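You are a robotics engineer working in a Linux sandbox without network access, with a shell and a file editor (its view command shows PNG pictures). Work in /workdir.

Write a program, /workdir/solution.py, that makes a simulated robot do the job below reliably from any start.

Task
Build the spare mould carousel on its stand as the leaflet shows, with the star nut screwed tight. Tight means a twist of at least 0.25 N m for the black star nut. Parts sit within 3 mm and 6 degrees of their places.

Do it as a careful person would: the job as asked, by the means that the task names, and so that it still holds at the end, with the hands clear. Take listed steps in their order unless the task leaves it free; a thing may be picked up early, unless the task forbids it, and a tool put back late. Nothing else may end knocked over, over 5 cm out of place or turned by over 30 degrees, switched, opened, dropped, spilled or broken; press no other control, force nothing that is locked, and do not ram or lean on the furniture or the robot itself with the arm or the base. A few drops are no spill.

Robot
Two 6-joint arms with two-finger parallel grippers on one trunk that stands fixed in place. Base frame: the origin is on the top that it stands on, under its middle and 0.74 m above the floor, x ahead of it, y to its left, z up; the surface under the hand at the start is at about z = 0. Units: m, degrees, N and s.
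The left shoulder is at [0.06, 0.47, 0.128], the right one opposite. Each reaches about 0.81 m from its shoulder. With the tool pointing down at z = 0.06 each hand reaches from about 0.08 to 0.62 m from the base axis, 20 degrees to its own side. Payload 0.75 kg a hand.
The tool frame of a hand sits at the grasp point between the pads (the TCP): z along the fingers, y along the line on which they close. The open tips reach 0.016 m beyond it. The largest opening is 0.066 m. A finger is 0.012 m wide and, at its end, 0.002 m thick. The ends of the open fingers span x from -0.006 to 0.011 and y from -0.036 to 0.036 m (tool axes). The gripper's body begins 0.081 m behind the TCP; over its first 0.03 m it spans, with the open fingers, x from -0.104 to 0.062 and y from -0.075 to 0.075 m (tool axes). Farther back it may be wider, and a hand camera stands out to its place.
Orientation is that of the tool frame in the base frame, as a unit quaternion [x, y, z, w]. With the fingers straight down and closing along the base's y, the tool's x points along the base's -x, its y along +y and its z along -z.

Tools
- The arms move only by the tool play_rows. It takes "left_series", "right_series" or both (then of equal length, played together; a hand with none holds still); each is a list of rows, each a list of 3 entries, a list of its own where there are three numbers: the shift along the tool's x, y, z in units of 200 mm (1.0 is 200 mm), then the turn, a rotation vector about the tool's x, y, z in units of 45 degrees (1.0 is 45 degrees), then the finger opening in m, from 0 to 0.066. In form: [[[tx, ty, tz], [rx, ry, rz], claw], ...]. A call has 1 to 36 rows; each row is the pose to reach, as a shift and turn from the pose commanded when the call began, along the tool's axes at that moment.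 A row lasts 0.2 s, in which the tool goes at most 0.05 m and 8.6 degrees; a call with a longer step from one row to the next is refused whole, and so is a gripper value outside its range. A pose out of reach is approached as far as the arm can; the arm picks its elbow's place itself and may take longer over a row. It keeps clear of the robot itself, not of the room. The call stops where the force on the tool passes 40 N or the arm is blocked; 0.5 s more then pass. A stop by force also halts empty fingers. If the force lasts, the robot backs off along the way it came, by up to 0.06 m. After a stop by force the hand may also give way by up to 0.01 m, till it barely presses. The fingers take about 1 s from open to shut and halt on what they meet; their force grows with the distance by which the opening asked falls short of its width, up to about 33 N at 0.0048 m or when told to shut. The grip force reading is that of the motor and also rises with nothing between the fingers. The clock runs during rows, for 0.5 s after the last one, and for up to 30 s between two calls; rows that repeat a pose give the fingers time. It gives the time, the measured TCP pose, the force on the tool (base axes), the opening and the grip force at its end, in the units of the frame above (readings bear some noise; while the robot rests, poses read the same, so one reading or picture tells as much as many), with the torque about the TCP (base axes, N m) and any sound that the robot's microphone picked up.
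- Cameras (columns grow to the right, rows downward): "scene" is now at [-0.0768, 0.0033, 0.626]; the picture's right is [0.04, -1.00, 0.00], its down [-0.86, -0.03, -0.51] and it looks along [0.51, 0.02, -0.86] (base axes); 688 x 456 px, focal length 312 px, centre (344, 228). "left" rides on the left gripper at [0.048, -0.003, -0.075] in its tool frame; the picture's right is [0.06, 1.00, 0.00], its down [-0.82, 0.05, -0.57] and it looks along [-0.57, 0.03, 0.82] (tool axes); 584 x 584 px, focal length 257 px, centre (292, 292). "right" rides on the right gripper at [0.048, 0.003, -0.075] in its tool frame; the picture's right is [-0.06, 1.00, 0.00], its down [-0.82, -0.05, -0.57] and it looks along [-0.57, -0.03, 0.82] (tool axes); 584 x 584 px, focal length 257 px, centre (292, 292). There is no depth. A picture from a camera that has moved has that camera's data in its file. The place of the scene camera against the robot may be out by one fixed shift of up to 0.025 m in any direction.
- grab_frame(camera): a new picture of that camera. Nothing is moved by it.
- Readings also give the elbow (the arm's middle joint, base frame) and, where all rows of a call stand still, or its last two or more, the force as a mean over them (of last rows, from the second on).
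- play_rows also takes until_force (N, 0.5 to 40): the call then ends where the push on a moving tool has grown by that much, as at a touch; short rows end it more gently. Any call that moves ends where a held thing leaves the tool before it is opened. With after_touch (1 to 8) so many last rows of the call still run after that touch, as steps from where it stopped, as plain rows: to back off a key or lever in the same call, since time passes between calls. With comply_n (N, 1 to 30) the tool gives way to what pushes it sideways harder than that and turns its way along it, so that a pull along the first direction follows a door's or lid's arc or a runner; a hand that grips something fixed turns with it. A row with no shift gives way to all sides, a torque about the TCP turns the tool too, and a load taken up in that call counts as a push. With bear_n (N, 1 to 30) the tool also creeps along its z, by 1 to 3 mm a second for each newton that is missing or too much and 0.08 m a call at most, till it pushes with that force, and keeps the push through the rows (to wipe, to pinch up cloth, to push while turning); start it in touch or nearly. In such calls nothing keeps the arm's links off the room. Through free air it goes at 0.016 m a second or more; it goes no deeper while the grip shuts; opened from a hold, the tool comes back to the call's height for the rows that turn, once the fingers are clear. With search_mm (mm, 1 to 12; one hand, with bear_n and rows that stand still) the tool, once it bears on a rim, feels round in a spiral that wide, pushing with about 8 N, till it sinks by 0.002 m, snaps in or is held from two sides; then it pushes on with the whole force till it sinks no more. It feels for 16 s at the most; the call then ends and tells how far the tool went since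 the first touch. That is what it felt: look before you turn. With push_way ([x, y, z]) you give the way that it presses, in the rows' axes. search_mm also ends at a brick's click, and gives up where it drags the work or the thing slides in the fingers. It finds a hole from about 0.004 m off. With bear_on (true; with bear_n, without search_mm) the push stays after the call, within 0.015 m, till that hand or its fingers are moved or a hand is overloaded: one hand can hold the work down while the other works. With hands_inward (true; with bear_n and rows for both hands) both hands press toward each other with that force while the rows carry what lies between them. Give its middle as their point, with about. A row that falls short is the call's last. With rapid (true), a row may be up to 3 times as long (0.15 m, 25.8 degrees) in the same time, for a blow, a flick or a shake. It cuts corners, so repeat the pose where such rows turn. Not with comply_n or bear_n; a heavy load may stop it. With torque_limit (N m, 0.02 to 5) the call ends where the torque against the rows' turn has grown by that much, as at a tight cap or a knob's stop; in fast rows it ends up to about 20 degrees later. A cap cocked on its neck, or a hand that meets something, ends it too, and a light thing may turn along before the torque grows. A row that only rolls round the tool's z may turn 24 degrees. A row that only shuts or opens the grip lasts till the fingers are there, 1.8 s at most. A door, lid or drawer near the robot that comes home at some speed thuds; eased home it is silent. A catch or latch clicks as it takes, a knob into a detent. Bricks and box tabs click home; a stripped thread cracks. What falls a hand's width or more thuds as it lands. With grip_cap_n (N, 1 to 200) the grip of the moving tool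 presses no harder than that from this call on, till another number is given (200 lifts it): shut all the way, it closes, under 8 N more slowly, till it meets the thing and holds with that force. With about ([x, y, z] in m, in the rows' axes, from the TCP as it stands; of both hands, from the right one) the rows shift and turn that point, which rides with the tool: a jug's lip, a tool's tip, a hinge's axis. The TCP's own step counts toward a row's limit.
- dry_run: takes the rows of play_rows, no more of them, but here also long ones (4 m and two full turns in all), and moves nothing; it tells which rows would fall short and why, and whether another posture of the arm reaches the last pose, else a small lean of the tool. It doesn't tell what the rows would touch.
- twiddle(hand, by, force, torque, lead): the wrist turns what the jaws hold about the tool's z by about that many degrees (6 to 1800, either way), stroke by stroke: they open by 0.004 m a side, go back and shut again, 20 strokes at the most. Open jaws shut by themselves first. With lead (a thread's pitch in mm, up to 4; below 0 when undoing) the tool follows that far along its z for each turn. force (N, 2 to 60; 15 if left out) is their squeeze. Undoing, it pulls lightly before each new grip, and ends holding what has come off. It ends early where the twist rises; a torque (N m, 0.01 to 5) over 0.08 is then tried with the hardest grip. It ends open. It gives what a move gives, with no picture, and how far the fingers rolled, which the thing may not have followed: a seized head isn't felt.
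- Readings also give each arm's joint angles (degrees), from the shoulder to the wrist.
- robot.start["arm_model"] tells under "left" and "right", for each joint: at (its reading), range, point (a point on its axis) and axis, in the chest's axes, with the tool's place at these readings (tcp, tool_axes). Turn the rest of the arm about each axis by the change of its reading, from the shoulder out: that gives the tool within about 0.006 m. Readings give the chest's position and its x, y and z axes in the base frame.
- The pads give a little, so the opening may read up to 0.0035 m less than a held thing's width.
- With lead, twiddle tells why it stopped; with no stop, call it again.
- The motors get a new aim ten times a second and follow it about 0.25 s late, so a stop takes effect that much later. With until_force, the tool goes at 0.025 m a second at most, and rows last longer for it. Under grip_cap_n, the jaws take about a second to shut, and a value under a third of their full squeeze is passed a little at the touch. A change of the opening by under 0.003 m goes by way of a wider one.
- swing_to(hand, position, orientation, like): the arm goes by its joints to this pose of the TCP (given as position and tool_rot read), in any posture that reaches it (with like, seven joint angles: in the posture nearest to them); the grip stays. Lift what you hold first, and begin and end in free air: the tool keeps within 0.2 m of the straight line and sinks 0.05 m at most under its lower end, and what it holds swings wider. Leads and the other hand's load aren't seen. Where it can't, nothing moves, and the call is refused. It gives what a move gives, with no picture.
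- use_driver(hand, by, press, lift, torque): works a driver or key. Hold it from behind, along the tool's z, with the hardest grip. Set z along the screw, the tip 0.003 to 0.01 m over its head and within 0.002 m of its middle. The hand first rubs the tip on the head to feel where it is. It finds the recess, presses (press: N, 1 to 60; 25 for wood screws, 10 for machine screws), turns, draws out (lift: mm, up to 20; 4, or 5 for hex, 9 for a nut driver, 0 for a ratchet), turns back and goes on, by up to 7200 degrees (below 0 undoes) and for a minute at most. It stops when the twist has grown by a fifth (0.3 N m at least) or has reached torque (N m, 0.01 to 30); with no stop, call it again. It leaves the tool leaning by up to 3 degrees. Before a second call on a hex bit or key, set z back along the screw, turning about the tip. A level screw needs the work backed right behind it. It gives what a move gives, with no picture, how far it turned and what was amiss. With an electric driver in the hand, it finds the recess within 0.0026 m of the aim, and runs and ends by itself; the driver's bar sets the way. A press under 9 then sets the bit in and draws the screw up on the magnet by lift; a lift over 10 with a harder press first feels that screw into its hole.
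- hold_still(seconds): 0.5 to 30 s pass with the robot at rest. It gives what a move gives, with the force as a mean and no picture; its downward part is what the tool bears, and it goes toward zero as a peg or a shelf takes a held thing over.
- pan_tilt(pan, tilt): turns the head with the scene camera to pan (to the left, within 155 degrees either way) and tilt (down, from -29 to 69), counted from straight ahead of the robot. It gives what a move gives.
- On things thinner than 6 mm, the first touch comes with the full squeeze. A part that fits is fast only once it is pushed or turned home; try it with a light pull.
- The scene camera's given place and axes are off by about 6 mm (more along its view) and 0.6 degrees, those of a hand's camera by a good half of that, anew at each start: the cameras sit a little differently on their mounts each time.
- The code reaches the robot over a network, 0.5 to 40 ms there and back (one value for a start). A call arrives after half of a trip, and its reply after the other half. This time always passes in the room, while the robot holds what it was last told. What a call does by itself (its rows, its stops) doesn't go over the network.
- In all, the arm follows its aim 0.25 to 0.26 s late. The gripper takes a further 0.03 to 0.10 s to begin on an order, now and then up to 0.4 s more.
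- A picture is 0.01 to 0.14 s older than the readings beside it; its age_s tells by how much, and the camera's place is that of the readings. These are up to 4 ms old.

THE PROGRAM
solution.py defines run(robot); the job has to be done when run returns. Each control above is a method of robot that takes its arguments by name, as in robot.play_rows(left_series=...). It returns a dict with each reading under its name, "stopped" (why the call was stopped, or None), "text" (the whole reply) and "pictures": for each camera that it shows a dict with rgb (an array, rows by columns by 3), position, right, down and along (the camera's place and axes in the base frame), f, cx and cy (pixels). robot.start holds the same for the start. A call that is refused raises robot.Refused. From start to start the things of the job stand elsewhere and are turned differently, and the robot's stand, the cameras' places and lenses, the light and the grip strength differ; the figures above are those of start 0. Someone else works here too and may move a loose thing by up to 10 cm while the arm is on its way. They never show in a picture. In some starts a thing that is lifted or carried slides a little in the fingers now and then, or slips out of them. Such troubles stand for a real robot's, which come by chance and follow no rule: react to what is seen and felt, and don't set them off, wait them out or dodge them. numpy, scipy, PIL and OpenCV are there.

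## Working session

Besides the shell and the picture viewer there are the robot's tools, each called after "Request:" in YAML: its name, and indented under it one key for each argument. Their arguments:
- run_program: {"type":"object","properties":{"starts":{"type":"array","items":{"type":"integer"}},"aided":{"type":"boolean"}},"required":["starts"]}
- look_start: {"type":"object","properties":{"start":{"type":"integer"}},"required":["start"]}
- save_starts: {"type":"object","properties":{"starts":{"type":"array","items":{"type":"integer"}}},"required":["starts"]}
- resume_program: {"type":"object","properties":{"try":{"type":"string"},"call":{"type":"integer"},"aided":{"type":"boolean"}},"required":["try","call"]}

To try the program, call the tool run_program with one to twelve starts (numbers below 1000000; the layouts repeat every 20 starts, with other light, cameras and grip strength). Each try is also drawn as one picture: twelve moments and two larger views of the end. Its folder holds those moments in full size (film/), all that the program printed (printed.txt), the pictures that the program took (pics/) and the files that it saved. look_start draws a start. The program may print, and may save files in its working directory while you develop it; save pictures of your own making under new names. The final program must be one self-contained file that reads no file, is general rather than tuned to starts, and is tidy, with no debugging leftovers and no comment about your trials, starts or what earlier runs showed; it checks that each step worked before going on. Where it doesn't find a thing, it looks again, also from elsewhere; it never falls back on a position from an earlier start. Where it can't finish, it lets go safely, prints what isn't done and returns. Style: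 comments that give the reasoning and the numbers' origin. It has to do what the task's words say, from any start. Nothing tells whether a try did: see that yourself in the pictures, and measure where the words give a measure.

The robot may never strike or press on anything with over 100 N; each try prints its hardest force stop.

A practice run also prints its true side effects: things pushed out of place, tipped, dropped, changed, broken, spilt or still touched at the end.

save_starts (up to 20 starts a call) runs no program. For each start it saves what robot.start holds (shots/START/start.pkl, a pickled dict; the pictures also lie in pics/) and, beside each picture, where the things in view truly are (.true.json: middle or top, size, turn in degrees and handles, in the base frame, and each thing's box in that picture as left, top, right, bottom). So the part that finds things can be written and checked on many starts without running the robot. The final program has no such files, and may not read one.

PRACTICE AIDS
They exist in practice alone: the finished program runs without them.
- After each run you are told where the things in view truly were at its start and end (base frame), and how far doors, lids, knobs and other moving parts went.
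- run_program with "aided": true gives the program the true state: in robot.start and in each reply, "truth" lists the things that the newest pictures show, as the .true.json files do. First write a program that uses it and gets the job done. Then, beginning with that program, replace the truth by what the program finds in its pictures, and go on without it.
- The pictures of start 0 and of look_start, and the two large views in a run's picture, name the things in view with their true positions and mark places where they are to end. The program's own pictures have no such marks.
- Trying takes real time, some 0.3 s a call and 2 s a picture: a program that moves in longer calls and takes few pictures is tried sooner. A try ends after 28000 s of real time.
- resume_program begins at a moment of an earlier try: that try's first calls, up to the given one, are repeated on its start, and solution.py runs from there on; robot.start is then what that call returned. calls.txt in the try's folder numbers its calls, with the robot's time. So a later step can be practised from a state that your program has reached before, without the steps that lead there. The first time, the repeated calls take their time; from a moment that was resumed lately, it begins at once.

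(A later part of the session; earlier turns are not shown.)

```bash
cd /workdir; sed -n 1,380p src/g_job.py
```

```text
# ---------------------------------------------------------------------------------------------------------------------
# The job
# ---------------------------------------------------------------------------------------------------------------------

ORDER = (RING, PLATE, CUP, EJECTOR, BELL, NUT)
# Poses of the left hand (x, y, z, yaw, pitch), mirrored for the right one. All are higher than anything on the bench.
PARKED = (0.27, 0.43, 0.3, 0, 0)  # out of the scene camera's sight of the parts and out of the other arm's way
LOOKOUTS = ((0.33, 0.14, 0.23, -50, 10), (0.45, 0.3, 0.22, 0, 0), (0.3, 0.34, 0.22, 20, -10), (0.16, 0.17, 0.22, -100, 0))


# The nut sinks 1.5 mm a turn. It runs with under 0.08 N m till it meets the bell; then the twist grows by 0.013 N m a
# degree. It is pulled to nearly twice the 0.25 N m asked for, since the torque is reckoned from the motors.
THREAD, SNUG, TIGHT = 1.5 * MM, 0.2, 0.48
ROLL = 165  # how far the last joint is turned either way; its stop is at about 175 degrees


def stance(arm, x, y, z, yaw, pitch):
    return shift(x, -arm.side * y, z) @ pointing(-arm.side * yaw, pitch)


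def seats_on(shape, T, base):
    """The seats of a shape on what carries it: the plate for the cups, a cup for an ejector, else the stand."""
    if shape is CUP:  # its spigot is 7 mm long, as the plate is thick
        return [Seat(T @ shift(x * MM, y * MM), 0.02, [7 * MM], base=base) for x, y in CUP_SEATS]
    if shape is EJECTOR:
        # The fingers do not fit into the cup, so it slides down the last 38 mm, led by 13 mm of its stem in the hole.
        return [Seat(T @ shift(z=(17 - 51) * MM), 0.089, [51 * MM], 38 * MM, base)]
    # Heights (mm) over the bench: of the seat, and of the part's foot where it meets the post's shoulder (118), the
    # pin (73), the cups' rims (107) or the thread (142). The bell's bore begins 38 mm over its foot.
    z, *gates = {RING: (50.2, 118), PLATE: (60.2, 118, 73), BELL: (73, 107, 118 - 38), NUT: (122.8, 142)}[shape]
    drop = 6 * MM if shape is NUT else 0.0  # the nut meets the thread 10 mm over its seat, so this presses it on lightly
    return [Seat(T @ shift(z=z * MM), STAND.height + (8 - z) * MM, [(g - z) * MM for g in gates], drop, base)]


class Plan:
    def __init__(self, cost, thing=None, arm=None, grip=None, tool=None, play=None, seats=None):
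        self.cost, self.thing, self.arm, self.grip, self.tool, self.play, self.seats = cost, thing, arm, grip, tool, play, seats


class Job:
    def __init__(self, robot):
        self.robot = robot
        self.arms = [Arm(robot, 'left'), Arm(robot, 'right')]
        self.world = World(self.arms)
        self.out = None    # the arm that is over the bench
        self.failed = []   # the tool's poses of grasps that came to nothing
        self.missing = 0   # how many things the last search left unfound
        self.idle = 0      # how many steps have been taken since the carousel last grew
        self.in_vain = 0   # how many searches in a row have found nothing
        self.tight = False
        self.mats = {}     # the mat's colour in each camera
        for name, picture in robot.start['pictures'].items():
            view = View(picture)
            self.mats[name] = view.bench
            for arm in self.arms:
                if arm.name == name:
                    arm.bracket, _ = find_mount(view, arm)

    def say(self, *words):
        pass

    def noted(self, view, seen):
        pass

    def checkpoint(self, tag=''):
        pass

    # -- looking

    def picture(self, arm=None):
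        name = arm.name if arm else 'scene'
        view = View(self.robot.grab_frame(camera=name)['pictures'][name], self.mats[name])
        if arm:
            view.hold(arm)
        return view

    def look(self, arm=None, wanted=None, thorough=False):
        """Take a picture, measure what the hand holds, and update the map. Returns the sightings of the map's things."""
        view = self.picture(arm)
        if arm and arm.part:
            self.measure_held(view, arm)
        seen = self.world.observe(view, wanted, thorough)
        if arm:
            arm.fix = view.tool @ inverse(arm.forward(arm.true(arm.read, arm.load)))
        self.world.carve(view)
        self.noted(view, seen)
        view.fade()
        return seen

    def measure_held(self, view, arm):
        """The jaws fix a part across; it may still have slid along the pads or swung about them."""
        pads = view.tool @ pose(at=PAD - 0.006 * UP)
        part = inverse(pads) @ view.tool @ arm.in_hand
        others = self.world.solids()
        best = fit(view, arm.part, pads @ part, others, slack=(1.5, 2, 2, 1.5 * MM, MM, 1.5 * MM), about=pads)
        for swing, slide in ((5, 0.005), (45, 0.014)):
            if best and best.edges > 0.82:
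                break
            shifts = lattice(span(slide, 0.001 + slide / 14), [0], span(slide, 0.001 + slide / 14)) @ pads[:3, :3].T
            slid = best_fit(view, arm.part, pads @ turn('y', span(swing, 5)) @ part, shifts, others,
                            slack=(2, 4, 4, 3 * MM, MM, 3 * MM), about=pads, reaches=(8, 5, 3, 2, 2))
            if slid and slid.edges > (best.edges + 0.06 if best else 0):  # a slide has to be borne out clearly
                best = slid
        self.say('held', best and (round(best.edges, 2), round(best.colours, 2), step_of(inverse(arm.in_hand) @ inverse(view.tool) @ best.T) * K))
        arm.measured = best is not None and best.edges > 0.55  # in the fingers' shadow, colours tell little
        if arm.measured:
            arm.in_hand = inverse(view.tool) @ best.T
            view.held = [(arm.part, best.T)]

    def survey(self):
        """Map the bench and calibrate: first from the head, then from each hand."""
        for arm in self.arms:
            arm.follow(np.linspace(arm.read, arm.joints_for(stance(arm, *PARKED)), 30)[1:])
        self.robot.pan_tilt(pan=0, tilt=60)
        views = [self.picture()]
        self.noted(views[0], self.world.observe(views[0]))
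        for arm in self.arms:
            for k, lookout in enumerate(LOOKOUTS):
                arm.follow(np.linspace(arm.read, arm.joints_for(stance(arm, *lookout)), 30)[1:])
                views.append(self.picture(arm))
                if k < 2 and self.world.things:
                    self.world.align(views[-1])
                self.noted(views[-1], self.world.observe(views[-1]))
            arm.follow(np.linspace(arm.read, arm.joints_for(stance(arm, *PARKED)), 30)[1:])
        for view in views:
            self.world.carve(view)
            view.fade()

    def overlook(self, point, height, away=0.0, thorough=False):
        """Look at a point from this height, and from about this far away on the level, with the arm that does it best."""
        yaws, aways = lattice(np.arange(0, 360, 20), [0, 0.08, 0.16]).T
        # The camera looks 35 degrees off the fingers. 15 degrees off them, the point shows just clear of their tips.
        pitches = np.degrees(np.arctan2(aways, height - point[2])) - 15
        tools = pose(at=point * [1, 1, 0] + height * UP) @ turn('z', yaws) @ shift(-aways) @ pointing(0, pitches)
        tools = tools @ inverse(pose(at=self.arms[0].mount[:3, 3]))
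        costs = np.where(self.planner().room(tools, OPEN) < 1, np.inf, 15 * abs(aways - away))
        costs = np.array([costs + arm.strain(arm.backward(tools)) + 0.3 * (arm is not self.out) for arm in self.arms])
        if np.isfinite(costs.min()):
            k, j = np.unravel_index(costs.argmin(), costs.shape)
            self.arms[k].claw = OPEN
            self.travel(self.arms[k], tools[j])
            self.look(self.arms[k], thorough=thorough)

    def confirm(self):
        """Look down on all that is on the map but not for sure, and strike off what is not there."""
        for thing in list(self.world.things):
            if thing in self.world.things and not thing.sure:
                self.overlook(thing.middle, 0.26)
            if thing in self.world.things and not thing.sure:
                self.say('STRUCK OFF', thing.shape.name, thing.middle)
                self.world.things.remove(thing)

    def lost(self):
        return [shape for shape, count in World.KIT.items() for _ in range(count - len(self.world.all(shape)))]

    def search(self):
        """Look for what is not on the map: round the hand, in the carousel, from the head, then all over the bench."""
        self.say('SEARCH', [s.name for s in self.lost()])
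        before, away = len(self.lost()), 0.16 * (self.in_vain % 2)  # a second search looks from the side

        def look_at(point):
            if self.lost():
                self.overlook(point * [1, 1, 0], 0.28, away, thorough=True)
                self.confirm()

        if self.out:
            look_at(self.out.tool[:3, 3])
        if self.lost() and self.best(STAND):
            for shape in set(self.lost()) & set(ORDER):
                for seat in self.vacant(shape):
                    self.world.add(shape, seat.T, FITTED)  # a part that slips over its seat may well fall into it
            self.overlook(self.best(STAND).middle, 0.28)
            self.world.things = [t for t in self.world.things if t.sightings]
            look_at(self.best(STAND).middle)
        if self.lost():
            self.park()
            self.look()
            self.confirm()
        for point in lattice([0.15, 0.33, 0.5], [0, -0.2, 0.2, -0.4, 0.4], [0]):
            look_at(point)
        self.in_vain = self.in_vain + 1 if len(self.lost()) >= before else 0
        self.missing = len(self.lost())

    # -- moving

    def planner(self, *without):
        return Planner(self.world, self.world.solids(without))

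    def park(self):
        if self.out:
            self.travel(self.out, stance(self.out, *PARKED))
            self.out = None

    def travel(self, arm, goal):
        if self.out is not arm:
            self.park()
        self.out = arm
        arm.fix = pose()
        arm.follow(self.planner().way(arm, goal))

    def settle(self, arm, goal, point, tolerance, free=True):
        """Bring the tool to a pose till this point of it is there. Each move ends about 0.7 mm off, at random."""
        for _ in range(6):
            miss = (carry(arm.tool, point[None]) - carry(goal, point[None]))[0]
            if length(miss * [1, 1, 0.5]) < tolerance and length(step_of(inverse(goal) @ arm.tool)[:3]) < np.radians(1):
                break
            arm.follow(arm.line(arm.tool, goal), speed=0.06, learn=free)
            tolerance *= 1.1

    # -- what is where

    def best(self, shape):
        return max(self.world.all(shape), key=lambda t: sum(s.merit / s.range for s in t.sightings), default=None)

    def seats(self, shape):
        """The places of the parts of this shape in the carousel, as far as it stands."""
        bases = self.seated(PLATE) if shape is CUP else self.seated(CUP) if shape is EJECTOR else [self.best(STAND)]
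        return [seat for base in bases if base for seat in seats_on(shape, base.T, base)]

    @staticmethod
    def sits(thing, seat):
        """Whether a part is at a seat. Once it is down, the fit holds it closer than the cameras can measure; one that
        has caught on a rim is higher by 5 mm or leans by 8 degrees at least."""
        off = inverse(seat.T) @ thing.T
        x, y, z = (off @ shift(z=thing.shape.height))[:3, 3] - UP * thing.shape.height
        turned = thing.shape is PLATE and abs(wrap(heading(off[:3, 0]), 72)) > 3
        most = 15 * MM if thing.shape is NUT else 3 * MM  # the nut counts once it is on the thread
        return thing.fixed and np.hypot(x, y) < 0.02 or (np.hypot(x, y) < 4 * MM and -6 * MM < z < most
                                                         and angle(off[:3, 2], UP) < 5 and not turned)

    def seated(self, shape):
        seats = self.seats(shape)
        return [t for t in self.world.all(shape) if any(self.sits(t, s) for s in seats)]

    def vacant(self, shape):
        return [s for s in self.seats(shape) if not any(self.sits(t, s) for t in self.world.all(shape))]

    def loose(self, shape):
        seated = self.seated(shape)
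        return [t for t in self.world.all(shape) if t not in seated]

    # -- plans

    def place_costs(self, arm, shape, seats, grip, planner):
        """For each side from which a part may be gripped, the least cost of setting it on one of the seats."""
        count = len(planner.turns(shape))
        if grip.width < 0.01 and seats[0].base or shape is NUT and seats[0].base and grip.tilt:
            return np.full(count, np.inf)
        costs = planner.places(arm, shape, seats, grip.pose, grip.width, turn('z', np.arange(0, 360, 6 if shape is PLATE else 15)))[1].min(0)
        if shape is PLATE and seats[0].base:  # only five of its turns fit the pin
            return np.tile(costs.reshape(5, -1).min(0), 5)
        return np.full(count, costs.min())

    def picks(self, arm, thing, grip, play):
        """The best pose of the tool for each side, and its cost; what has failed before is tried last."""
        rest = thing.T if thing.shape.period else level(thing.T)
        tools, costs = (a[0] for a in self.planner(thing).picks(arm, thing.shape, rest[None], grip, play))
        for tool in self.failed:
            gap = step_of(inverse(tool) @ tools)
            costs += 3 * ((length(gap[:, 3:]) < 0.02) & (length(gap[:, :3]) < 0.6))
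        return tools, costs + 1.5 * (play < PLAYS[0])

    def plan(self, things, seats):
        """The best way to take one of these things to one of these seats."""
        shape, best = things[0].shape, Plan(np.inf)
        for arm in self.arms:
            for grip in GRIPS[shape]:
                onward = self.place_costs(arm, shape, seats, grip, self.planner(*things[:len(things) == 1]))
                if not np.isfinite(onward).any():
                    continue
                for thing in things:
                    for play in PLAYS:
                        tools, costs = self.picks(arm, thing, grip, play)
                        costs = costs + onward + 0.3 * (arm is not self.out) + 2 * (len(thing.sightings) < 2)
                        if costs.min() < best.cost:
                            best = Plan(costs.min(), thing, arm, grip, tools[costs.argmin()], play, seats)
        return best

    def stops(self, shape, near, without=()):
        """Seats on open places of the bench, away from the carousel, in each way that the part may be laid."""
        points = lattice(np.arange(0.08, 0.56, 0.02), np.arange(-0.4, 0.41, 0.02), [0.02])
        points = points[length((points - self.best(STAND).middle)[:, :2]) > 0.19]
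        room = self.planner(*without).distance(points, 0.1) - shape.reach
        merit = np.where(room > 0.012, np.minimum(room, 0.05) - 0.03 * length(points - near), -np.inf)
        rests = np.vstack([shape.rests[0][::3 if shape is EJECTOR else 99]]
                          + [r[::3] for r in shape.rests[1:] if shape is not EJECTOR and len(r) > 1])
        stops = []
        for _ in range(10):
            if np.isfinite(merit.max()):
                spot = points[merit.argmax()]
                stops += [Seat(pose(at=(spot - carry(r, shape.middle[None])[0]) * [1, 1, 0]) @ r, 0.03, drop=0.5 * MM) for r in rests]
                merit[length(points - spot) < 0.09] = -np.inf
        if not stops:
            raise Trouble(f'there is no room for the {shape.name}')
        return stops

    def plan_move(self, thing, seats, future=()):
        """The best way to lay a part down elsewhere or otherwise, so that it can be taken to its seat from there."""
        shape = thing.shape
        stops = self.stops(shape, thing.middle, [thing])
        poses = np.array([s.T for s in stops])
        now, later = self.planner(thing), Planner(self.world, self.world.solids([thing]) + list(future))
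        onward = 12 + 10 * (poses[:, 2, 2] < 0.9)  # if it cannot go on from there, upright is nearer to it than lying
        best = Plan(np.inf)
        for arm in self.arms:
            for grip in GRIPS[shape]:
                final = self.place_costs(arm, shape, seats, grip, later).min()
                if np.isfinite(final):
                    onward = np.minimum(onward, final + later.picks(arm, shape, poses, grip)[1].min(1))
        for arm in self.arms:
            for grip in GRIPS[shape]:
                for play in PLAYS:
                    tools, costs = self.picks(arm, thing, grip, play)
                    if costs.min() + onward.min() < best.cost:
                        total = costs.min() + onward + now.places(arm, shape, stops, grip.pose, grip.width)[1].min(1)
                        total += length(poses[:, :3, 3] - thing.middle)
                        if total.min() < best.cost:
                            best = Plan(total.min(), thing, arm, grip, tools[costs.argmin()], play, [stops[total.argmin()]])
        return best

    # -- handling

    def rested(self, thing, T):
        """An ejector that touches only the bench lies as its shape dictates, more exactly than a picture can tell."""
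        rest, head = EJECTOR.rests[0][0], EJECTOR.mark[2]
        axis = turn('z', heading(T[:3, 2]))[:3, :3] @ rest[:3, 2]
        if angle(axis, T[:3, 2]) > 7 or self.planner(thing).distance(carry(T, EJECTOR.hull), 0.01).min() < 2 * MM:
            return T
        rot = aligned(T, axis)[:3, :3]
        return pose(rot, np.r_[carry(T, head[None])[0, :2], carry(rest, head[None])[0, 2]] - rot @ head)

    def grasp(self, plan):
        """Go to a part, look at it from near by and shut the fingers on it. It leaves the map for the hand."""
        arm, shape, grip = plan.arm, plan.thing.shape, plan.grip
        claw, before = min(OPEN, grip.width + 2 * plan.play), plan.thing.T
        arm.claw = claw
        self.travel(arm, plan.tool @ shift(z=-HOVER))
        seen = self.look(arm, plan.thing)
        # The map may have a new entry for it, if it has been moved.
        middle = carry(before, shape.middle[None])[0]
        thing = min((t for t in seen if t.shape is shape), key=lambda t: length(t.middle - middle), default=None)
        if thing is None or length(thing.middle - middle) > 0.015 or angle(thing.T[:3, 2], before[:3, 2]) > 20:
            raise Trouble(f'the {shape.name} is not where it was')
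        now = pose(aligned(before, thing.T[:3, 2])[:3, :3], thing.T[:3, 3])
        if shape is EJECTOR:
            now = self.rested(thing, now)
        if shape.period:
            now = now @ turn('z', wrap(heading((inverse(now) @ thing.T)[:3, 0]), shape.period))
        in_part = inverse(before) @ plan.tool
        tool = now @ in_part
        room = self.planner(thing).room(tool @ shift(z=-np.array([0, HOVER / 3])), claw).min()
        self.say('pick', shape.name, 'moved', (tool[:3, 3] - plan.tool[:3, 3]) * 1e3, 'room', room)
        if room < -0.1:
            raise Trouble(f'there is no room at the {shape.name}')
        self.settle(arm, tool @ shift(z=-0.8 * HOVER), PAD, 1.5 * MM)
        arm.follow(arm.line(arm.tool, tool), speed=0.06)
        self.settle(arm, tool, PAD, 1.2 * MM)
        self.say('at', (carry(arm.tool, PAD[None]) - carry(tool, PAD[None]))[0] * 1e3)
        arm.grip(0)
        self.say('grip', arm.opening)
        if abs(arm.opening - grip.width) > 5 * MM:
            arm.grip(claw)
            arm.follow(arm.line(arm.tool, tool @ shift(z=-HOVER)), speed=0.06, learn=False)
            self.look(arm, thing)
            raise Trouble(f'the fingers did not close on the {shape.name}')
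        self.world.things.remove(thing)
        arm.part, arm.width, arm.in_hand = shape, arm.opening, inverse(arm.tool) @ now
        arm.in_hand[1, 3] -= carry(arm.in_hand, (in_part @ pose(at=PAD))[None, :3, 3] * UP)[0, 1]  # the jaws centre it

    def aim(self, arm, seats):
        """The seat that the arm can best go to as it holds the part now, and the part's turn on it."""
        shape = arm.part
        turns = turn('z', np.arange(0, 360, 72 if shape is PLATE and seats[0].base else 7.5))
        tools, costs = self.planner().places(arm, shape, seats, inverse(arm.in_hand), arm.width, turns)
        q = np.nan_to_num(arm.backward(tools))
        costs += length(q - arm.read) / 400
        if shape is NUT and seats[0].base:  # the wrist needs room for a long first turn
            costs += abs(arm.side * q[..., 5] + 0.9 * ROLL) / 40
```

```bash
cd /workdir; sed -n 381,800p src/g_job.py; cat dev/dbg.py
```

```text
        if not np.isfinite(costs.min()):
            raise Trouble(f'the {shape.name} cannot be set as it is held')
        k, j = np.unravel_index(costs.argmin(), costs.shape)
        return seats[k], turns[j]

    def place(self, arm, seats):
        """Carry the held part to one of the seats, put it in and let go."""
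        shape = arm.part
        for _ in range(3):
            seat, spin = self.aim(arm, seats)
            held = arm.in_hand
            self.travel(arm, shift(z=seat.entry) @ seat.T @ spin @ inverse(held))
            self.look(arm)
            slid = step_of(inverse(held) @ arm.in_hand)
            if length(slid[3:]) < 5 * MM and length(slid[:3]) < np.radians(8):
                break
        if seat.base and not arm.measured:
            raise Trouble(f'the {shape.name} does not show clearly in the fingers')

        def goal():
            """The seat as the map has it now."""
            fresh = seats_on(shape, seat.base.T, seat.base) if seat.base else [seat]
            return min(fresh, key=lambda s: length(s.T[:3, 3] - seat.T[:3, 3])).T @ spin

        def tool(height, aside=pose()):
            return shift(z=height) @ goal() @ aside @ inverse(arm.in_hand)

        def sinks(height, aside=pose()):
            """Go down, and tell how far over the seat the part has got."""
            arm.follow(arm.line(arm.tool, tool(height, aside)), speed=0.04, learn=False)
            off = (arm.tool @ arm.in_hand)[:3, 3] - goal()[:3, 3]
            self.say('sinks', height * 1e3, off * 1e3)
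            return off[2]

        self.settle(arm, tool(seat.entry), arm.in_hand[:3, 3], 2 * MM)
        # The arm gives 1 mm for each newton, so going 8 mm past a rim presses gently, and the lag tells a catch.
        height = seat.entry
        for k, gate in enumerate(seat.gates):
            asides = turn('z', [1.5, -1.5, 3, -3]) if shape is PLATE and k else pose(at=circle((1.3 + 2.2 * (shape is EJECTOR)) * MM, 5))
            asides = [pose(), pose(), *asides]
            for attempt, aside in enumerate(asides):
                if attempt:
                    self.settle(arm, tool(gate + 3 * MM if k else seat.entry), arm.in_hand[:3, 3], 3 * MM, free=not k)
                    self.look(arm)
                tolerance = (0.8, 1.3 if shape is BELL else 2.8)[k] * MM  # by then the post leads the plate
                self.settle(arm, tool(gate + 3 * MM, aside), arm.in_hand[:3, 3], tolerance, free=not k)
                height = sinks(max(gate - 9 * MM, seat.drop - MM), aside)
                if height < max(gate - 5.5 * MM, seat.drop + 3 * MM):
                    break
            else:
                arm.follow(arm.line(arm.tool, tool(seat.entry)), speed=0.06, learn=False)
                raise Trouble(f'the {shape.name} does not go in')
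        if height > seat.drop + 2 * MM:
            sinks(seat.drop - MM)
        T = goal()
        if shape is NUT and seat.base:
            self.catch_thread(arm)
            T = arm.tool @ arm.in_hand
        thing = self.release(arm, T, FITTED if seat.base else FLAT if seat.T[2, 2] > 0.9 else PROPPED)
        arm.rise(max(0.05, seat.entry - seat.drop))
        seen = self.look(arm)
        self.say('placed', thing in seen, step_of(inverse(T) @ thing.T) * K)

    def release(self, arm, T, slack):
        thing, arm.part = self.world.add(arm.part, T, slack), None
        arm.grip(min(OPEN, arm.width + 8 * MM))
        return thing

    def catch_thread(self, arm):
        """Turn the nut as it is pressed on. If it binds so soon, it is cocked and has to come off again."""
        start = arm.rolled
        if arm.roll(ROLL - start, 15, torque_limit=SNUG):
            arm.roll(-ROLL - arm.rolled, 15)
            raise Trouble('the star nut is cocked on the thread')

    def tighten(self):
        """Take the nut anew, now on the post's axis, screw it down stroke by stroke and pull it tight."""
        nut, seat, grip = self.seated(NUT)[0], self.seats(NUT)[0], GRIPS[NUT][0]
        ways = [(arm, *self.picks(arm, nut, grip, PLAYS[0])) for arm in self.arms]
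        arm, tools, costs = min(ways, key=lambda way: way[2].min() + (way[0] is not self.out))
        if not np.isfinite(costs.min()):
            raise Trouble('there is no way to take the star nut')
        self.grasp(Plan(costs.min(), nut, arm, grip, tools[costs.argmin()], PLAYS[0]))

        def regrip(turned):
            """The hand follows the nut down. The wrist goes back by whole lobes, so the pads land in hollows again."""
            arm.claw = OPEN
            arm.rows(np.tile(THREAD * turned / 360 * UP, (3, 1)), 0)
            arm.roll(-NUT.period * ((arm.rolled + ROLL) // NUT.period), 22)
            arm.grip(0)

        def height():
            return (arm.tool @ arm.in_hand)[2, 3] - seat.T[2, 3]

        try:
            stroke = 0
            for _ in range(12):  # it takes 7 strokes from the top of the thread
                regrip(stroke)
                stroke = ROLL - arm.rolled
                snug = arm.roll(stroke, 15, torque_limit=SNUG)
                self.say('stroke', stroke, snug, height() * 1e3, arm.opening)
                if snug or height() < -4 * MM:
                    break
            if snug and height() < 6.5 * MM:  # the hand lags the nut by up to 3 mm
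                regrip(0)  # this also takes the last stroke's twist off the wrist, so that the limit counts from 0
                before = arm.rolled
                self.tight = arm.roll(70, 2, torque_limit=TIGHT)
                self.say('tight', self.tight, arm.rolled - before, height() * 1e3)
        finally:
            if arm.part:
                self.release(arm, arm.tool @ arm.in_hand, FITTED)
        arm.rise(0.05)
        self.look(arm)
        self.confirm()
        self.say('nut', [(t.T[:3, 3] - seat.T[:3, 3]) * 1e3 for t in self.seated(NUT)])
        self.tight = self.tight and any(t.T[2, 3] - seat.T[2, 3] < 4 * MM for t in self.seated(NUT))
        if not self.tight:
            raise Trouble('the star nut has not come down tight on the bell')

    def carry_out(self, plan):
        self.say('PLAN', plan.thing.shape.name, plan.thing.middle, plan.arm.name, 'tilt', plan.grip.tilt, 'cost', plan.cost, 'final' if plan.seats[0].base else plan.seats[0].T[:3, 3])
        self.failed.append(plan.tool)
        self.grasp(plan)
        plan.arm.rise(0.04)
        self.place(plan.arm, plan.seats)
        self.failed.pop()

    def future(self):
        """The plate and the cups as they will stand."""
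        plate = self.seats(PLATE)[0].T
        return [(PLATE, plate)] + [(CUP, s.T) for s in seats_on(CUP, plate, None)]

    def future_seats(self, shape):
        plate, *cups = (T for _, T in self.future())
        bases = [plate @ shift(z=CUP.height)] if shape is CUP else cups if shape is EJECTOR else [self.best(STAND).T]
        return [seat for T in bases for seat in seats_on(shape, T, self.best(STAND))]

    def in_the_way(self):
        """The loose parts that could not be taken once the plate and the cups stand over them."""
        found, axis = [], self.best(STAND).middle
        for thing in [t for shape in ORDER[2:] for t in self.world.all(shape)]:
            gap = length((carry(thing.T, thing.shape.hull) - axis)[:, :2]).min() - PLATE.radius
            if gap < 0.1:
                later = Planner(self.world, self.world.solids([thing]) + self.future())
                rest = thing.T if thing.shape.period else level(thing.T)
                cost = min(later.picks(arm, thing.shape, rest[None], grip)[1].min() for arm in self.arms for grip in GRIPS[thing.shape])
                if gap < 0.005 or cost > 3.5:
                    found.append(thing)
        return found

    def advance(self, shape):
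        """One pick and one place towards seating the parts of this shape."""
        if shape in (RING, PLATE):
            for thing in self.in_the_way():
                plan = self.plan_move(thing, self.future_seats(thing.shape), self.future())
                if plan.thing:
                    return self.carry_out(plan)
        things, seats = self.loose(shape), self.vacant(shape)
        things = [t for t in things if t.middle[2] > 0.06] or things  # one that lies on the carousel may block a seat
        plan = self.plan(things, seats)
        if plan.cost > 7:
            plan = min([plan] + [self.plan_move(t, seats) for t in things], key=lambda p: p.cost + 3 * (p is not plan))
        if not plan.thing:
            for thing in things:  # a closer look may show more room round them
                self.overlook(thing.middle, 0.22, 0.08 * (self.idle % 3))
            raise Trouble(f'there is no way to take the {shape.name}')
        self.carry_out(plan)

    def step(self):
        """Do the next thing that is to be done."""
        self.checkpoint()
        if self.out and self.out.part:  # something went wrong on its way, so it is laid down and taken anew
            return self.place(self.out, self.stops(self.out.part, self.out.tool[:3, 3]))
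        self.confirm()
        for lower, upper in ((RING, PLATE), (PLATE, CUP), (CUP, BELL), (BELL, NUT)):
            for thing in self.seated(lower):
                thing.fixed = bool(self.seated(upper))
        shape = next((s for s in ORDER if self.vacant(s)), None)
        self.missing = min(self.missing, len(self.lost()))
        if len(self.lost()) > self.missing or not self.best(STAND) or shape and not self.loose(shape):
            self.search()
        elif shape:
            self.advance(shape)
        elif not self.tight:
            self.tighten()

    def recover(self):
        """After a stop the hand may be in touch with something, and its command is unknown."""
        arm = self.out
        if arm and arm.command is None:
            if not arm.part:
                arm.claw = min(OPEN, arm.opening + 8 * MM)
            arm.rise(0.04)
            arm.take_command()

    def undone(self):
        counts = [(World.KIT[shape] - sum(t.sure for t in self.seated(shape)), shape.name) for shape in ORDER]
        return [f'{count} x {name} not set' for count, name in counts if count > 0] + ['the star nut is not tight'] * (not self.tight)

    def build(self):
        self.survey()
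        self.work()

    def work(self):
        """Go on while there is hope: 15 steps without one more part in its seat, or 2 searches in vain, end it."""
        record = 0
        while self.undone() and self.idle < 15 and self.in_vain < 2:
            try:
                self.recover()
                self.step()
            except (Trouble, self.robot.Refused) as trouble:
                self.say('TROUBLE', trouble)
                print(f'Trying again: {trouble}.')
            count = sum(len(self.seated(shape)) for shape in ORDER)
            record, self.idle = max(record, count), 0 if count > record else self.idle + 1
        self.leave()
        print('Not done: ' + '; '.join(self.undone()) + '.' if self.undone() else 'The carousel is built and its nut is tight.')

    def leave(self):
        """Take the hand clear. A part that it still holds is lowered till it touches, and let go there."""
        arm = self.out
        try:
            if arm and arm.part:
                down = np.linspace(0, arm.tool[2, 3], 36)[1:, None] * -UP @ arm.tool[:3, :3]
                arm.part = None
                arm.rows(down, 0, until_force=15)
        except (Trouble, self.robot.Refused):
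            pass  # the touch ends the rows
        try:
            self.recover()
            self.park()
        except (Trouble, self.robot.Refused) as trouble:
            print(f'The arm is not parked: {trouble}.')


def run(robot):
    Job(robot).build()
import pickle,time,traceback,sys,gzip
K=np.r_[[57.3]*3,[1e3]*3]
np.set_printoptions(precision=2,suppress=True,linewidth=220,legacy='1.25')
class Spy:
    def __init__(s,robot): s._r=robot; s.start=robot.start; s.Refused=robot.Refused; s.n=0; s.truth=None; s.t=0; s.calls=[]
    def __getattr__(s,name):
        f=getattr(s._r,name)
        def g(**k):
            s.n+=1
            try: r=f(**k)
            except s.Refused as e: say('   REFUSED',name,str(e)[:300]); raise
            s.truth=r.get('truth') or s.truth; s.t=r.get('time_s',s.t)
            s.calls.append((name,k,{a:b for a,b in r.items() if a!='pictures'}))
            rest=' / '.join(l for l in r['text'].split('\n') if l.strip() and not l.startswith(('left_','right_','chest','head','time_s')))
            if name not in('play_rows','grab_frame','swing_to','hold_still','pan_tilt') or r.get('stopped') or 'sound' in r.get('text','') or 'microphone' in rest or any(o in k for o in('bear_n','torque_limit')):
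                say('   >>',name,{a:b for a,b in k.items() if 'series' not in a},r.get('stopped'),'|',rest[:600])
            return r
        return g
LOG=open('log.txt','w'); SPY=[None]
def say(*w): print('%3d'%SPY[0].n,*[('%.4g'%x if isinstance(x,(float,np.floating)) else x) for x in w],file=LOG,flush=True)
def _say(self,*w): say(*w)
Job.say=_say
def _noted(self,view,seen):
    im=view.rgb[:,:,::-1].copy(); w=self.world
    for sh,T,col,ot in [(t.shape,t.T,(255,0,255) if t in seen else (0,0,255),w.screens(view,t.shape,t.middle,[t])) for t in w.things]+[(s,T,(255,255,0),()) for s,T in view.held]:
        if carry(inverse(view.T)@T,sh.middle[None])[0,2]<.02: continue
        for u in view.outline(sh,T,ot,pitch=5)[1]: cv2.circle(im,tuple((u*16).astype(int).tolist()),10,col,-1,cv2.LINE_AA,4)
    cv2.imwrite('o%03d.jpg'%SPY[0].n,im,[1,90])
    pickle.dump(dict(T=view.T,f=view.f,bench=view.bench,tool=view.tool,opening=view.opening,held=[(s.name,T) for s,T in view.held],things=[(t.shape.name,t.T,t in seen) for t in w.things],truth=SPY[0].truth,name=view.arm.name if view.arm else 'scene',mount=view.arm.mount if view.arm else None),open('v%03d.pkl'%SPY[0].n,'wb'))
    say('  look',view.arm.name if view.arm else 'scene','step',view.step*K,' '.join('%s%d/%.0f'%(t.shape.name.split()[-1][:2],s.edges*10,s.miss) for t,s in seen.items() if s.range<.3),'| map',len(w.things))
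Job.noted=_noted
def _names(): return {id(v):k for k,v in globals().items() if isinstance(v,(Shape,Bar)) or (isinstance(v,type) and v.__module__==Job.__module__)}
def save(job,tag=''):
    names=_names(); c=job.world.clutter
    class P(pickle.Pickler):
        def persistent_id(s,o):
            if o is job.robot: return '@robot'
            if o is c.points: return '@points'
            if o is c.field and o is not None: return '@none'
            return names.get(id(o))
    with gzip.open('s%03d%s.pkl'%(SPY[0].n,tag),'wb',1) as f: P(f).dump(job)
def load(path,robot):
    class U(pickle.Unpickler):
        def persistent_load(s,k): return robot if k=='@robot' else Clutter().points if k=='@points' else None if k=='@none' else globals()[k]
    return U(gzip.open(path,'rb')).load()
def _checkpoint(self,tag=''): save(self,tag)
Job.checkpoint=_checkpoint
RESUME=None; EXPERIMENT=None
def run(robot):
    SPY[0]=spy=Spy(robot); t=time.process_time()
    if RESUME: job=load(RESUME,spy); spy.n=int(RESUME.split('/')[-1][1:4])
    else: job=Job(spy)
    try:
        if EXPERIMENT: EXPERIMENT(job)
        elif RESUME: job.work()
        else: job.build()
    except Exception: say(traceback.format_exc()); print('EXC',traceback.format_exc()[-200:])
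    for a in job.arms: say(a.errors[:12],a.bias,a.friction)
    say('cpu',time.process_time()-t,'time',spy.t)
    pickle.dump(spy.calls,open('calls.pkl','wb'))
```

```bash
cd /workdir/dev; cat ed.py lib.py rl.py mt.py t33.py t34.py; ls ../runs ../runs/016_start47 | head -80
```

```text
def sub(p,*pairs):
    p='/workdir/src/'+p; s=open(p).read()
    for a,b in pairs:
        assert a in s,(p,a)
        s=s.replace(a,b)
    open(p,'w').write(s)
def between(p,a,b,new):
    p='/workdir/src/'+p; s=open(p).read(); i=s.index(a); j=s.index(b,i) if b else len(s)
    open(p,'w').write(s[:i]+new+s[j:])
import glob,pickle,json
exec(''.join(open(f).read() for f in sorted(glob.glob('/workdir/src/[a-x]_*.py'))))
from mt import mont
np.set_printoptions(precision=4,suppress=True,linewidth=200)
def draw(view,shape,T,size=300,pad=12,others=(),text=None):
    _,uv,_=view.outline(shape,T,others,pitch=3); H,W=view.rgb.shape[:2]
    if len(uv)==0: uv=view.project(T[None,:3,3])
    c=(uv.min(0)+uv.max(0))/2; r=int(max(np.ptp(uv,axis=0))/2+pad); lo=(c-r).astype(int); k=size/(2*r)
    M=np.array([[k,0,-lo[0]*k+(k-1)/2],[0,k,-lo[1]*k+(k-1)/2]]); im=cv2.warpAffine(view.rgb[:,:,::-1],M,(size,size),flags=cv2.INTER_CUBIC)
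    for u in uv: cv2.circle(im,tuple((((u-lo+.5)*k-.5)*16).astype(int).tolist()),10,(255,0,255),-1,cv2.LINE_AA,4)
    if H==584: im=np.ascontiguousarray(im[::-1,::-1])
    if text: cv2.putText(im,text,(3,14),0,.45,(0,255,255))
    return im
def overlay(view,items):
    im=view.rgb[:,:,::-1].copy()
    for shape,T in items:
        for u in view.outline(shape,T,pitch=3)[1]: cv2.circle(im,tuple((u*16).astype(int).tolist()),9,(255,0,255),-1,cv2.LINE_AA,4)
    return im
def classes(view):
    C={'bench':(0,120,0),'grey':(160,160,160),'cream':(150,255,255),'brass':(0,160,255),'wood':(30,70,130),'red':(0,0,255),'blue':(255,0,0),'black':(90,0,90)}
    im=np.zeros_like(view.rgb)
    for k,c in C.items(): im[view.colour[k]]=c
    return im
def start(i): return pickle.load(open(f'/workdir/shots/{i}/start.pkl','rb'))
def truth(i): return json.load(open(f'/workdir/shots/{i}/pics/000_scene.true.json'))['things']
def survey_log(i,run='009'):
    log=pickle.load(open(f'/workdir/runs/{run}_start{i}/log.pkl','rb'))
    class R: start=log[0][1]
    arms=[Arm(R,n) for n in('left','right')]
    for a in arms: a.bracket=find_mount(View(R.start['pictures'][a.name]),a)[0]
    def views():
        for tag,r in log[1:]:
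            if tag=='move':
                for a in arms: a.note(r)
                continue
            v=View(r['pictures'][tag],View(R.start['pictures'][tag]).bench); v.truth=r.get('truth')
            if tag!='scene': v.hold(arms[tag=='right'])
            yield v
    return arms,views()
def all_truth(i):
    import re
    T={}
    for c in('scene','left','right'):
        for t in json.load(open(f'/workdir/shots/{i%20}/pics/000_{c}.true.json'))['things']: T[tuple(t['centre'])]=t
    return list(T.values())
from lib import *
import os,re
SH={s.name:s for s in (STAND,RING,PLATE,CUP,EJECTOR,BELL,NUT,RACK)}
def frames(run):
    """call number -> picture file"""
    calls=pickle.load(open(f'/workdir/runs/{run}/calls.pkl','rb'))
    ns=[int(l.split()[0]) for l in open(f'/workdir/runs/{run}/calls.txt') if 'grab_frame' in l]
    fs=sorted((f for f in glob.glob(f'/workdir/runs/{run}/pics/*.png') if not os.path.basename(f).startswith('000')),key=lambda f:int(os.path.basename(f).split('_')[0]))
    return dict(zip(ns[-len(fs):],fs))
class FakeArm: pass
def load_view(run,n,fr=None):
    fr=fr or frames(run); d=pickle.load(open(f'/workdir/runs/{run}/v{n:03d}.pkl','rb')); T=d['T']
    rgb=cv2.imread(fr[n])[:,:,::-1].copy(); H,W=rgb.shape[:2]
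    v=View(dict(rgb=rgb,f=d['f'],cx=W/2,cy=H/2,right=T[:3,0],down=T[:3,1],along=T[:3,2],position=T[:3,3]),d['bench']); v.d=d
    if d['tool'] is not None:
        a=FakeArm(); a.read=np.zeros(6); a.load=0; a.opening=d['opening']; a.mount=d['mount']; a.part=None; a.name=d['name']
        a.true=lambda *x:0; a.forward=lambda q:d['tool']; v.hold(a)
    v.held=[(SH[s],T) for s,T in d['held']]; v.things=[(SH[s],T,k) for s,T,k in d['things']]
    return v
import cv2,numpy as np,sys,glob
def mont(files,out,cols=3,flip=True,crop=None,scale=1,label=True):
    ims=[]
    for f in files:
        im=cv2.imread(f) if isinstance(f,str) else f
        if flip and im.shape[0]==584: im=im[::-1,::-1]
        if crop: im=im[crop[1]:crop[3],crop[0]:crop[2]]
        im=np.ascontiguousarray(im)
        if scale!=1: im=cv2.resize(im,None,fx=scale,fy=scale,interpolation=cv2.INTER_CUBIC if scale>1 else cv2.INTER_AREA)
        if label and isinstance(f,str): cv2.putText(im,f.split('/')[-1][:-4],(5,18),0,0.55,(0,255,255),1)
        ims.append(im)
    H=max(i.shape[0] for i in ims);W=max(i.shape[1] for i in ims)
    ims=[cv2.copyMakeBorder(i,0,H-i.shape[0],0,W-i.shape[1],0) for i in ims]
    while len(ims)%cols: ims.append(np.zeros_like(ims[0]))
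    cv2.imwrite(out,np.vstack([np.hstack(ims[r:r+cols]) for r in range(0,len(ims),cols)]))
from rl import *
import gzip,sys
src=open('/workdir/dev/dbg.py').read()
def load(path):
    class R: 
        class Refused(Exception): pass
    class U(pickle.Unpickler):
        def persistent_load(s,k): return R if k=='@robot' else Clutter().points if k=='@points' else None if k=='@none' else globals()[k]
        def find_class(s,m,n): return globals()[n] if n in globals() and isinstance(globals()[n],type) else super().find_class(m,n)
    return U(gzip.open('/workdir/runs/'+path,'rb')).load()
def calls(run): return pickle.load(open(f'/workdir/runs/{run}/calls.pkl','rb'))
def clutter_pic(job,k=5):
    h=job.world.clutter.heights(); im=cv2.applyColorMap((np.sqrt(h/.29)*255).astype(np.uint8),cv2.COLORMAP_JET); im[h==0]=0
    im=cv2.resize(im,None,fx=k,fy=k,interpolation=cv2.INTER_NEAREST)
    def px(p): return tuple((((p[:2]-BENCH[0])/Clutter.CELL+.5)*k).astype(int)[::-1].tolist())
    for t in job.world.things:
        for p in carry(t.T,t.shape.hull): cv2.circle(im,px(p),1,(255,255,255))
    return im,px
if __name__=='__main__':
    np.set_printoptions(precision=3)
    job=load('016_start47/s250.pkl'); im,px=clutter_pic(job); arm=job.arms[1]
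    for i,(n,k,r) in enumerate(calls('016_start47'),1):
        if 252<i<290 and 'right_position' in r:
            arm.note(r); u,e,w,t=arm.links(arm.true(arm.read,0)); print(i,n,'elbow',e[:3,3],'wrist',w[:3,3],'tool',t[:3,3],arm.read.round(),bool(r['stopped']))
            if r['stopped']:
                for a,b in((u,e),(e,w),(w,t)): cv2.line(im,px(a[:3,3]),px(b[:3,3]),(255,0,255),2)
    cv2.imwrite('/workdir/view/a.png',im[::-1,::-1])
from rl import *
import re
np.set_printoptions(precision=2)
def hovers(run):
    """(call, pose before) of each hover look at an ejector"""
    lines=open(f'/workdir/runs/{run}/log.txt').read().split('\n'); out=[]; last=None; want=None
    for l in lines:
        w=l.split()
        if len(w)>2 and w[1]=='look':
            n=int(w[0])
            if want is not None and last:
                d=pickle.load(open(f'/workdir/runs/{run}/v{last:03d}.pkl','rb'))
                c=[T for s,T,k in d['things'] if s=='ejector']
                if c: out.append((n,min(c,key=lambda T:length(carry(T,EJECTOR.middle[None])[0]-want))))
            want=None; last=n
        if len(w)>2 and w[1]=='PLAN' and w[2]=='ejector': want=np.array(re.search(r'\[(.*?)\]',l).group(1).split(),float)
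        if len(w)>2 and w[1]=='TROUBLE': want=None
    return out
def world_of(v,T):
    w=World([])
    for s,T2,k in v.things:
        if not(s is EJECTOR and length(T2[:3,3]-T[:3,3])<.03): w.add(s,T2,FITTED)
    return w
def draw2(v,s,size=330,others=(),text=''):
    _,uv,nr=v.outline(s.shape,s.T,others,pitch=3); c=(uv.min(0)+uv.max(0))/2; r=int(max(np.ptp(uv,axis=0))/2+12); lo=(c-r).astype(int); k=size/(2*r)
    M=np.array([[k,0,-lo[0]*k+(k-1)/2],[0,k,-lo[1]*k+(k-1)/2]]); im=cv2.warpAffine(v.rgb[:,:,::-1],M,(size,size),flags=cv2.INTER_CUBIC)
    im=(255*(im/255)**.7).astype(np.uint8)
    pr,st=v.profiles(uv,nr,2); off,sg=peaks(length((pr[:,2:]-pr[:,:-2])*[v.shade(s.shape,s.T),1,1]),st[1:-1],2)
    for u,o,g in zip(uv,off,sg): cv2.circle(im,tuple((((u-lo+.5)*k-.5)*16).astype(int).tolist()),16,(255,0,255) if abs(o)<1 and g>3.5 else (255,255,0) if abs(o)<1 else (0,0,255),-1,cv2.LINE_AA,4)
    im=np.ascontiguousarray(im[::-1,::-1]); cv2.putText(im,text,(3,14),0,.45,(0,255,255)); return im
if __name__=='__main__':
    ims=[]
    for run in ['016_start51','016_start43']:
        fr=frames(run)
        for n,T in hovers(run):
            v=load_view(run,n,fr); w=world_of(v,T); t=w.add(EJECTOR,T,PROPPED); s=w.track(v,t)
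            ims.append(draw2(v,s,330,w.screens(v,EJECTOR,t.middle,[t]),'%s %d e%.2f c%.2f'%(run[-2:],n,s.edges,s.colours)))
    mont(ims[:20],'/workdir/view/a.png',5)
../runs:
002_start1
003_start0
004_start0
005_start0
006_start0
007_start0
007_start1
008_start0
009_start0
009_start1
009_start11
009_start12
009_start14
009_start7
010_start0
011_start0
012_start20
012_start21
012_start22
013_start20
014_start20
015_start20
016_start43
016_start47
016_start51
016_start54

../runs/016_start47:
calls.pkl
calls.txt
film
film.png
log.txt
o006.jpg
o008.jpg
o010.jpg
o012.jpg
o015.jpg
o018.jpg
o020.jpg
o022.jpg
o024.jpg
o027.jpg
o037.jpg
o042.jpg
o046.jpg
o052.jpg
o056.jpg
o058.jpg
o064.jpg
o072.jpg
o074.jpg
o080.jpg
o090.jpg
o092.jpg
o099.jpg
o106.jpg
o108.jpg
o115.jpg
o121.jpg
o124.jpg
o131.jpg
o139.jpg
o141.jpg
o147.jpg
o152.jpg
o155.jpg
o162.jpg
o169.jpg
o174.jpg
o179.jpg
o181.jpg
o187.jpg
o195.jpg
o197.jpg
o204.jpg
o212.jpg
o214.jpg
o220.jpg
```

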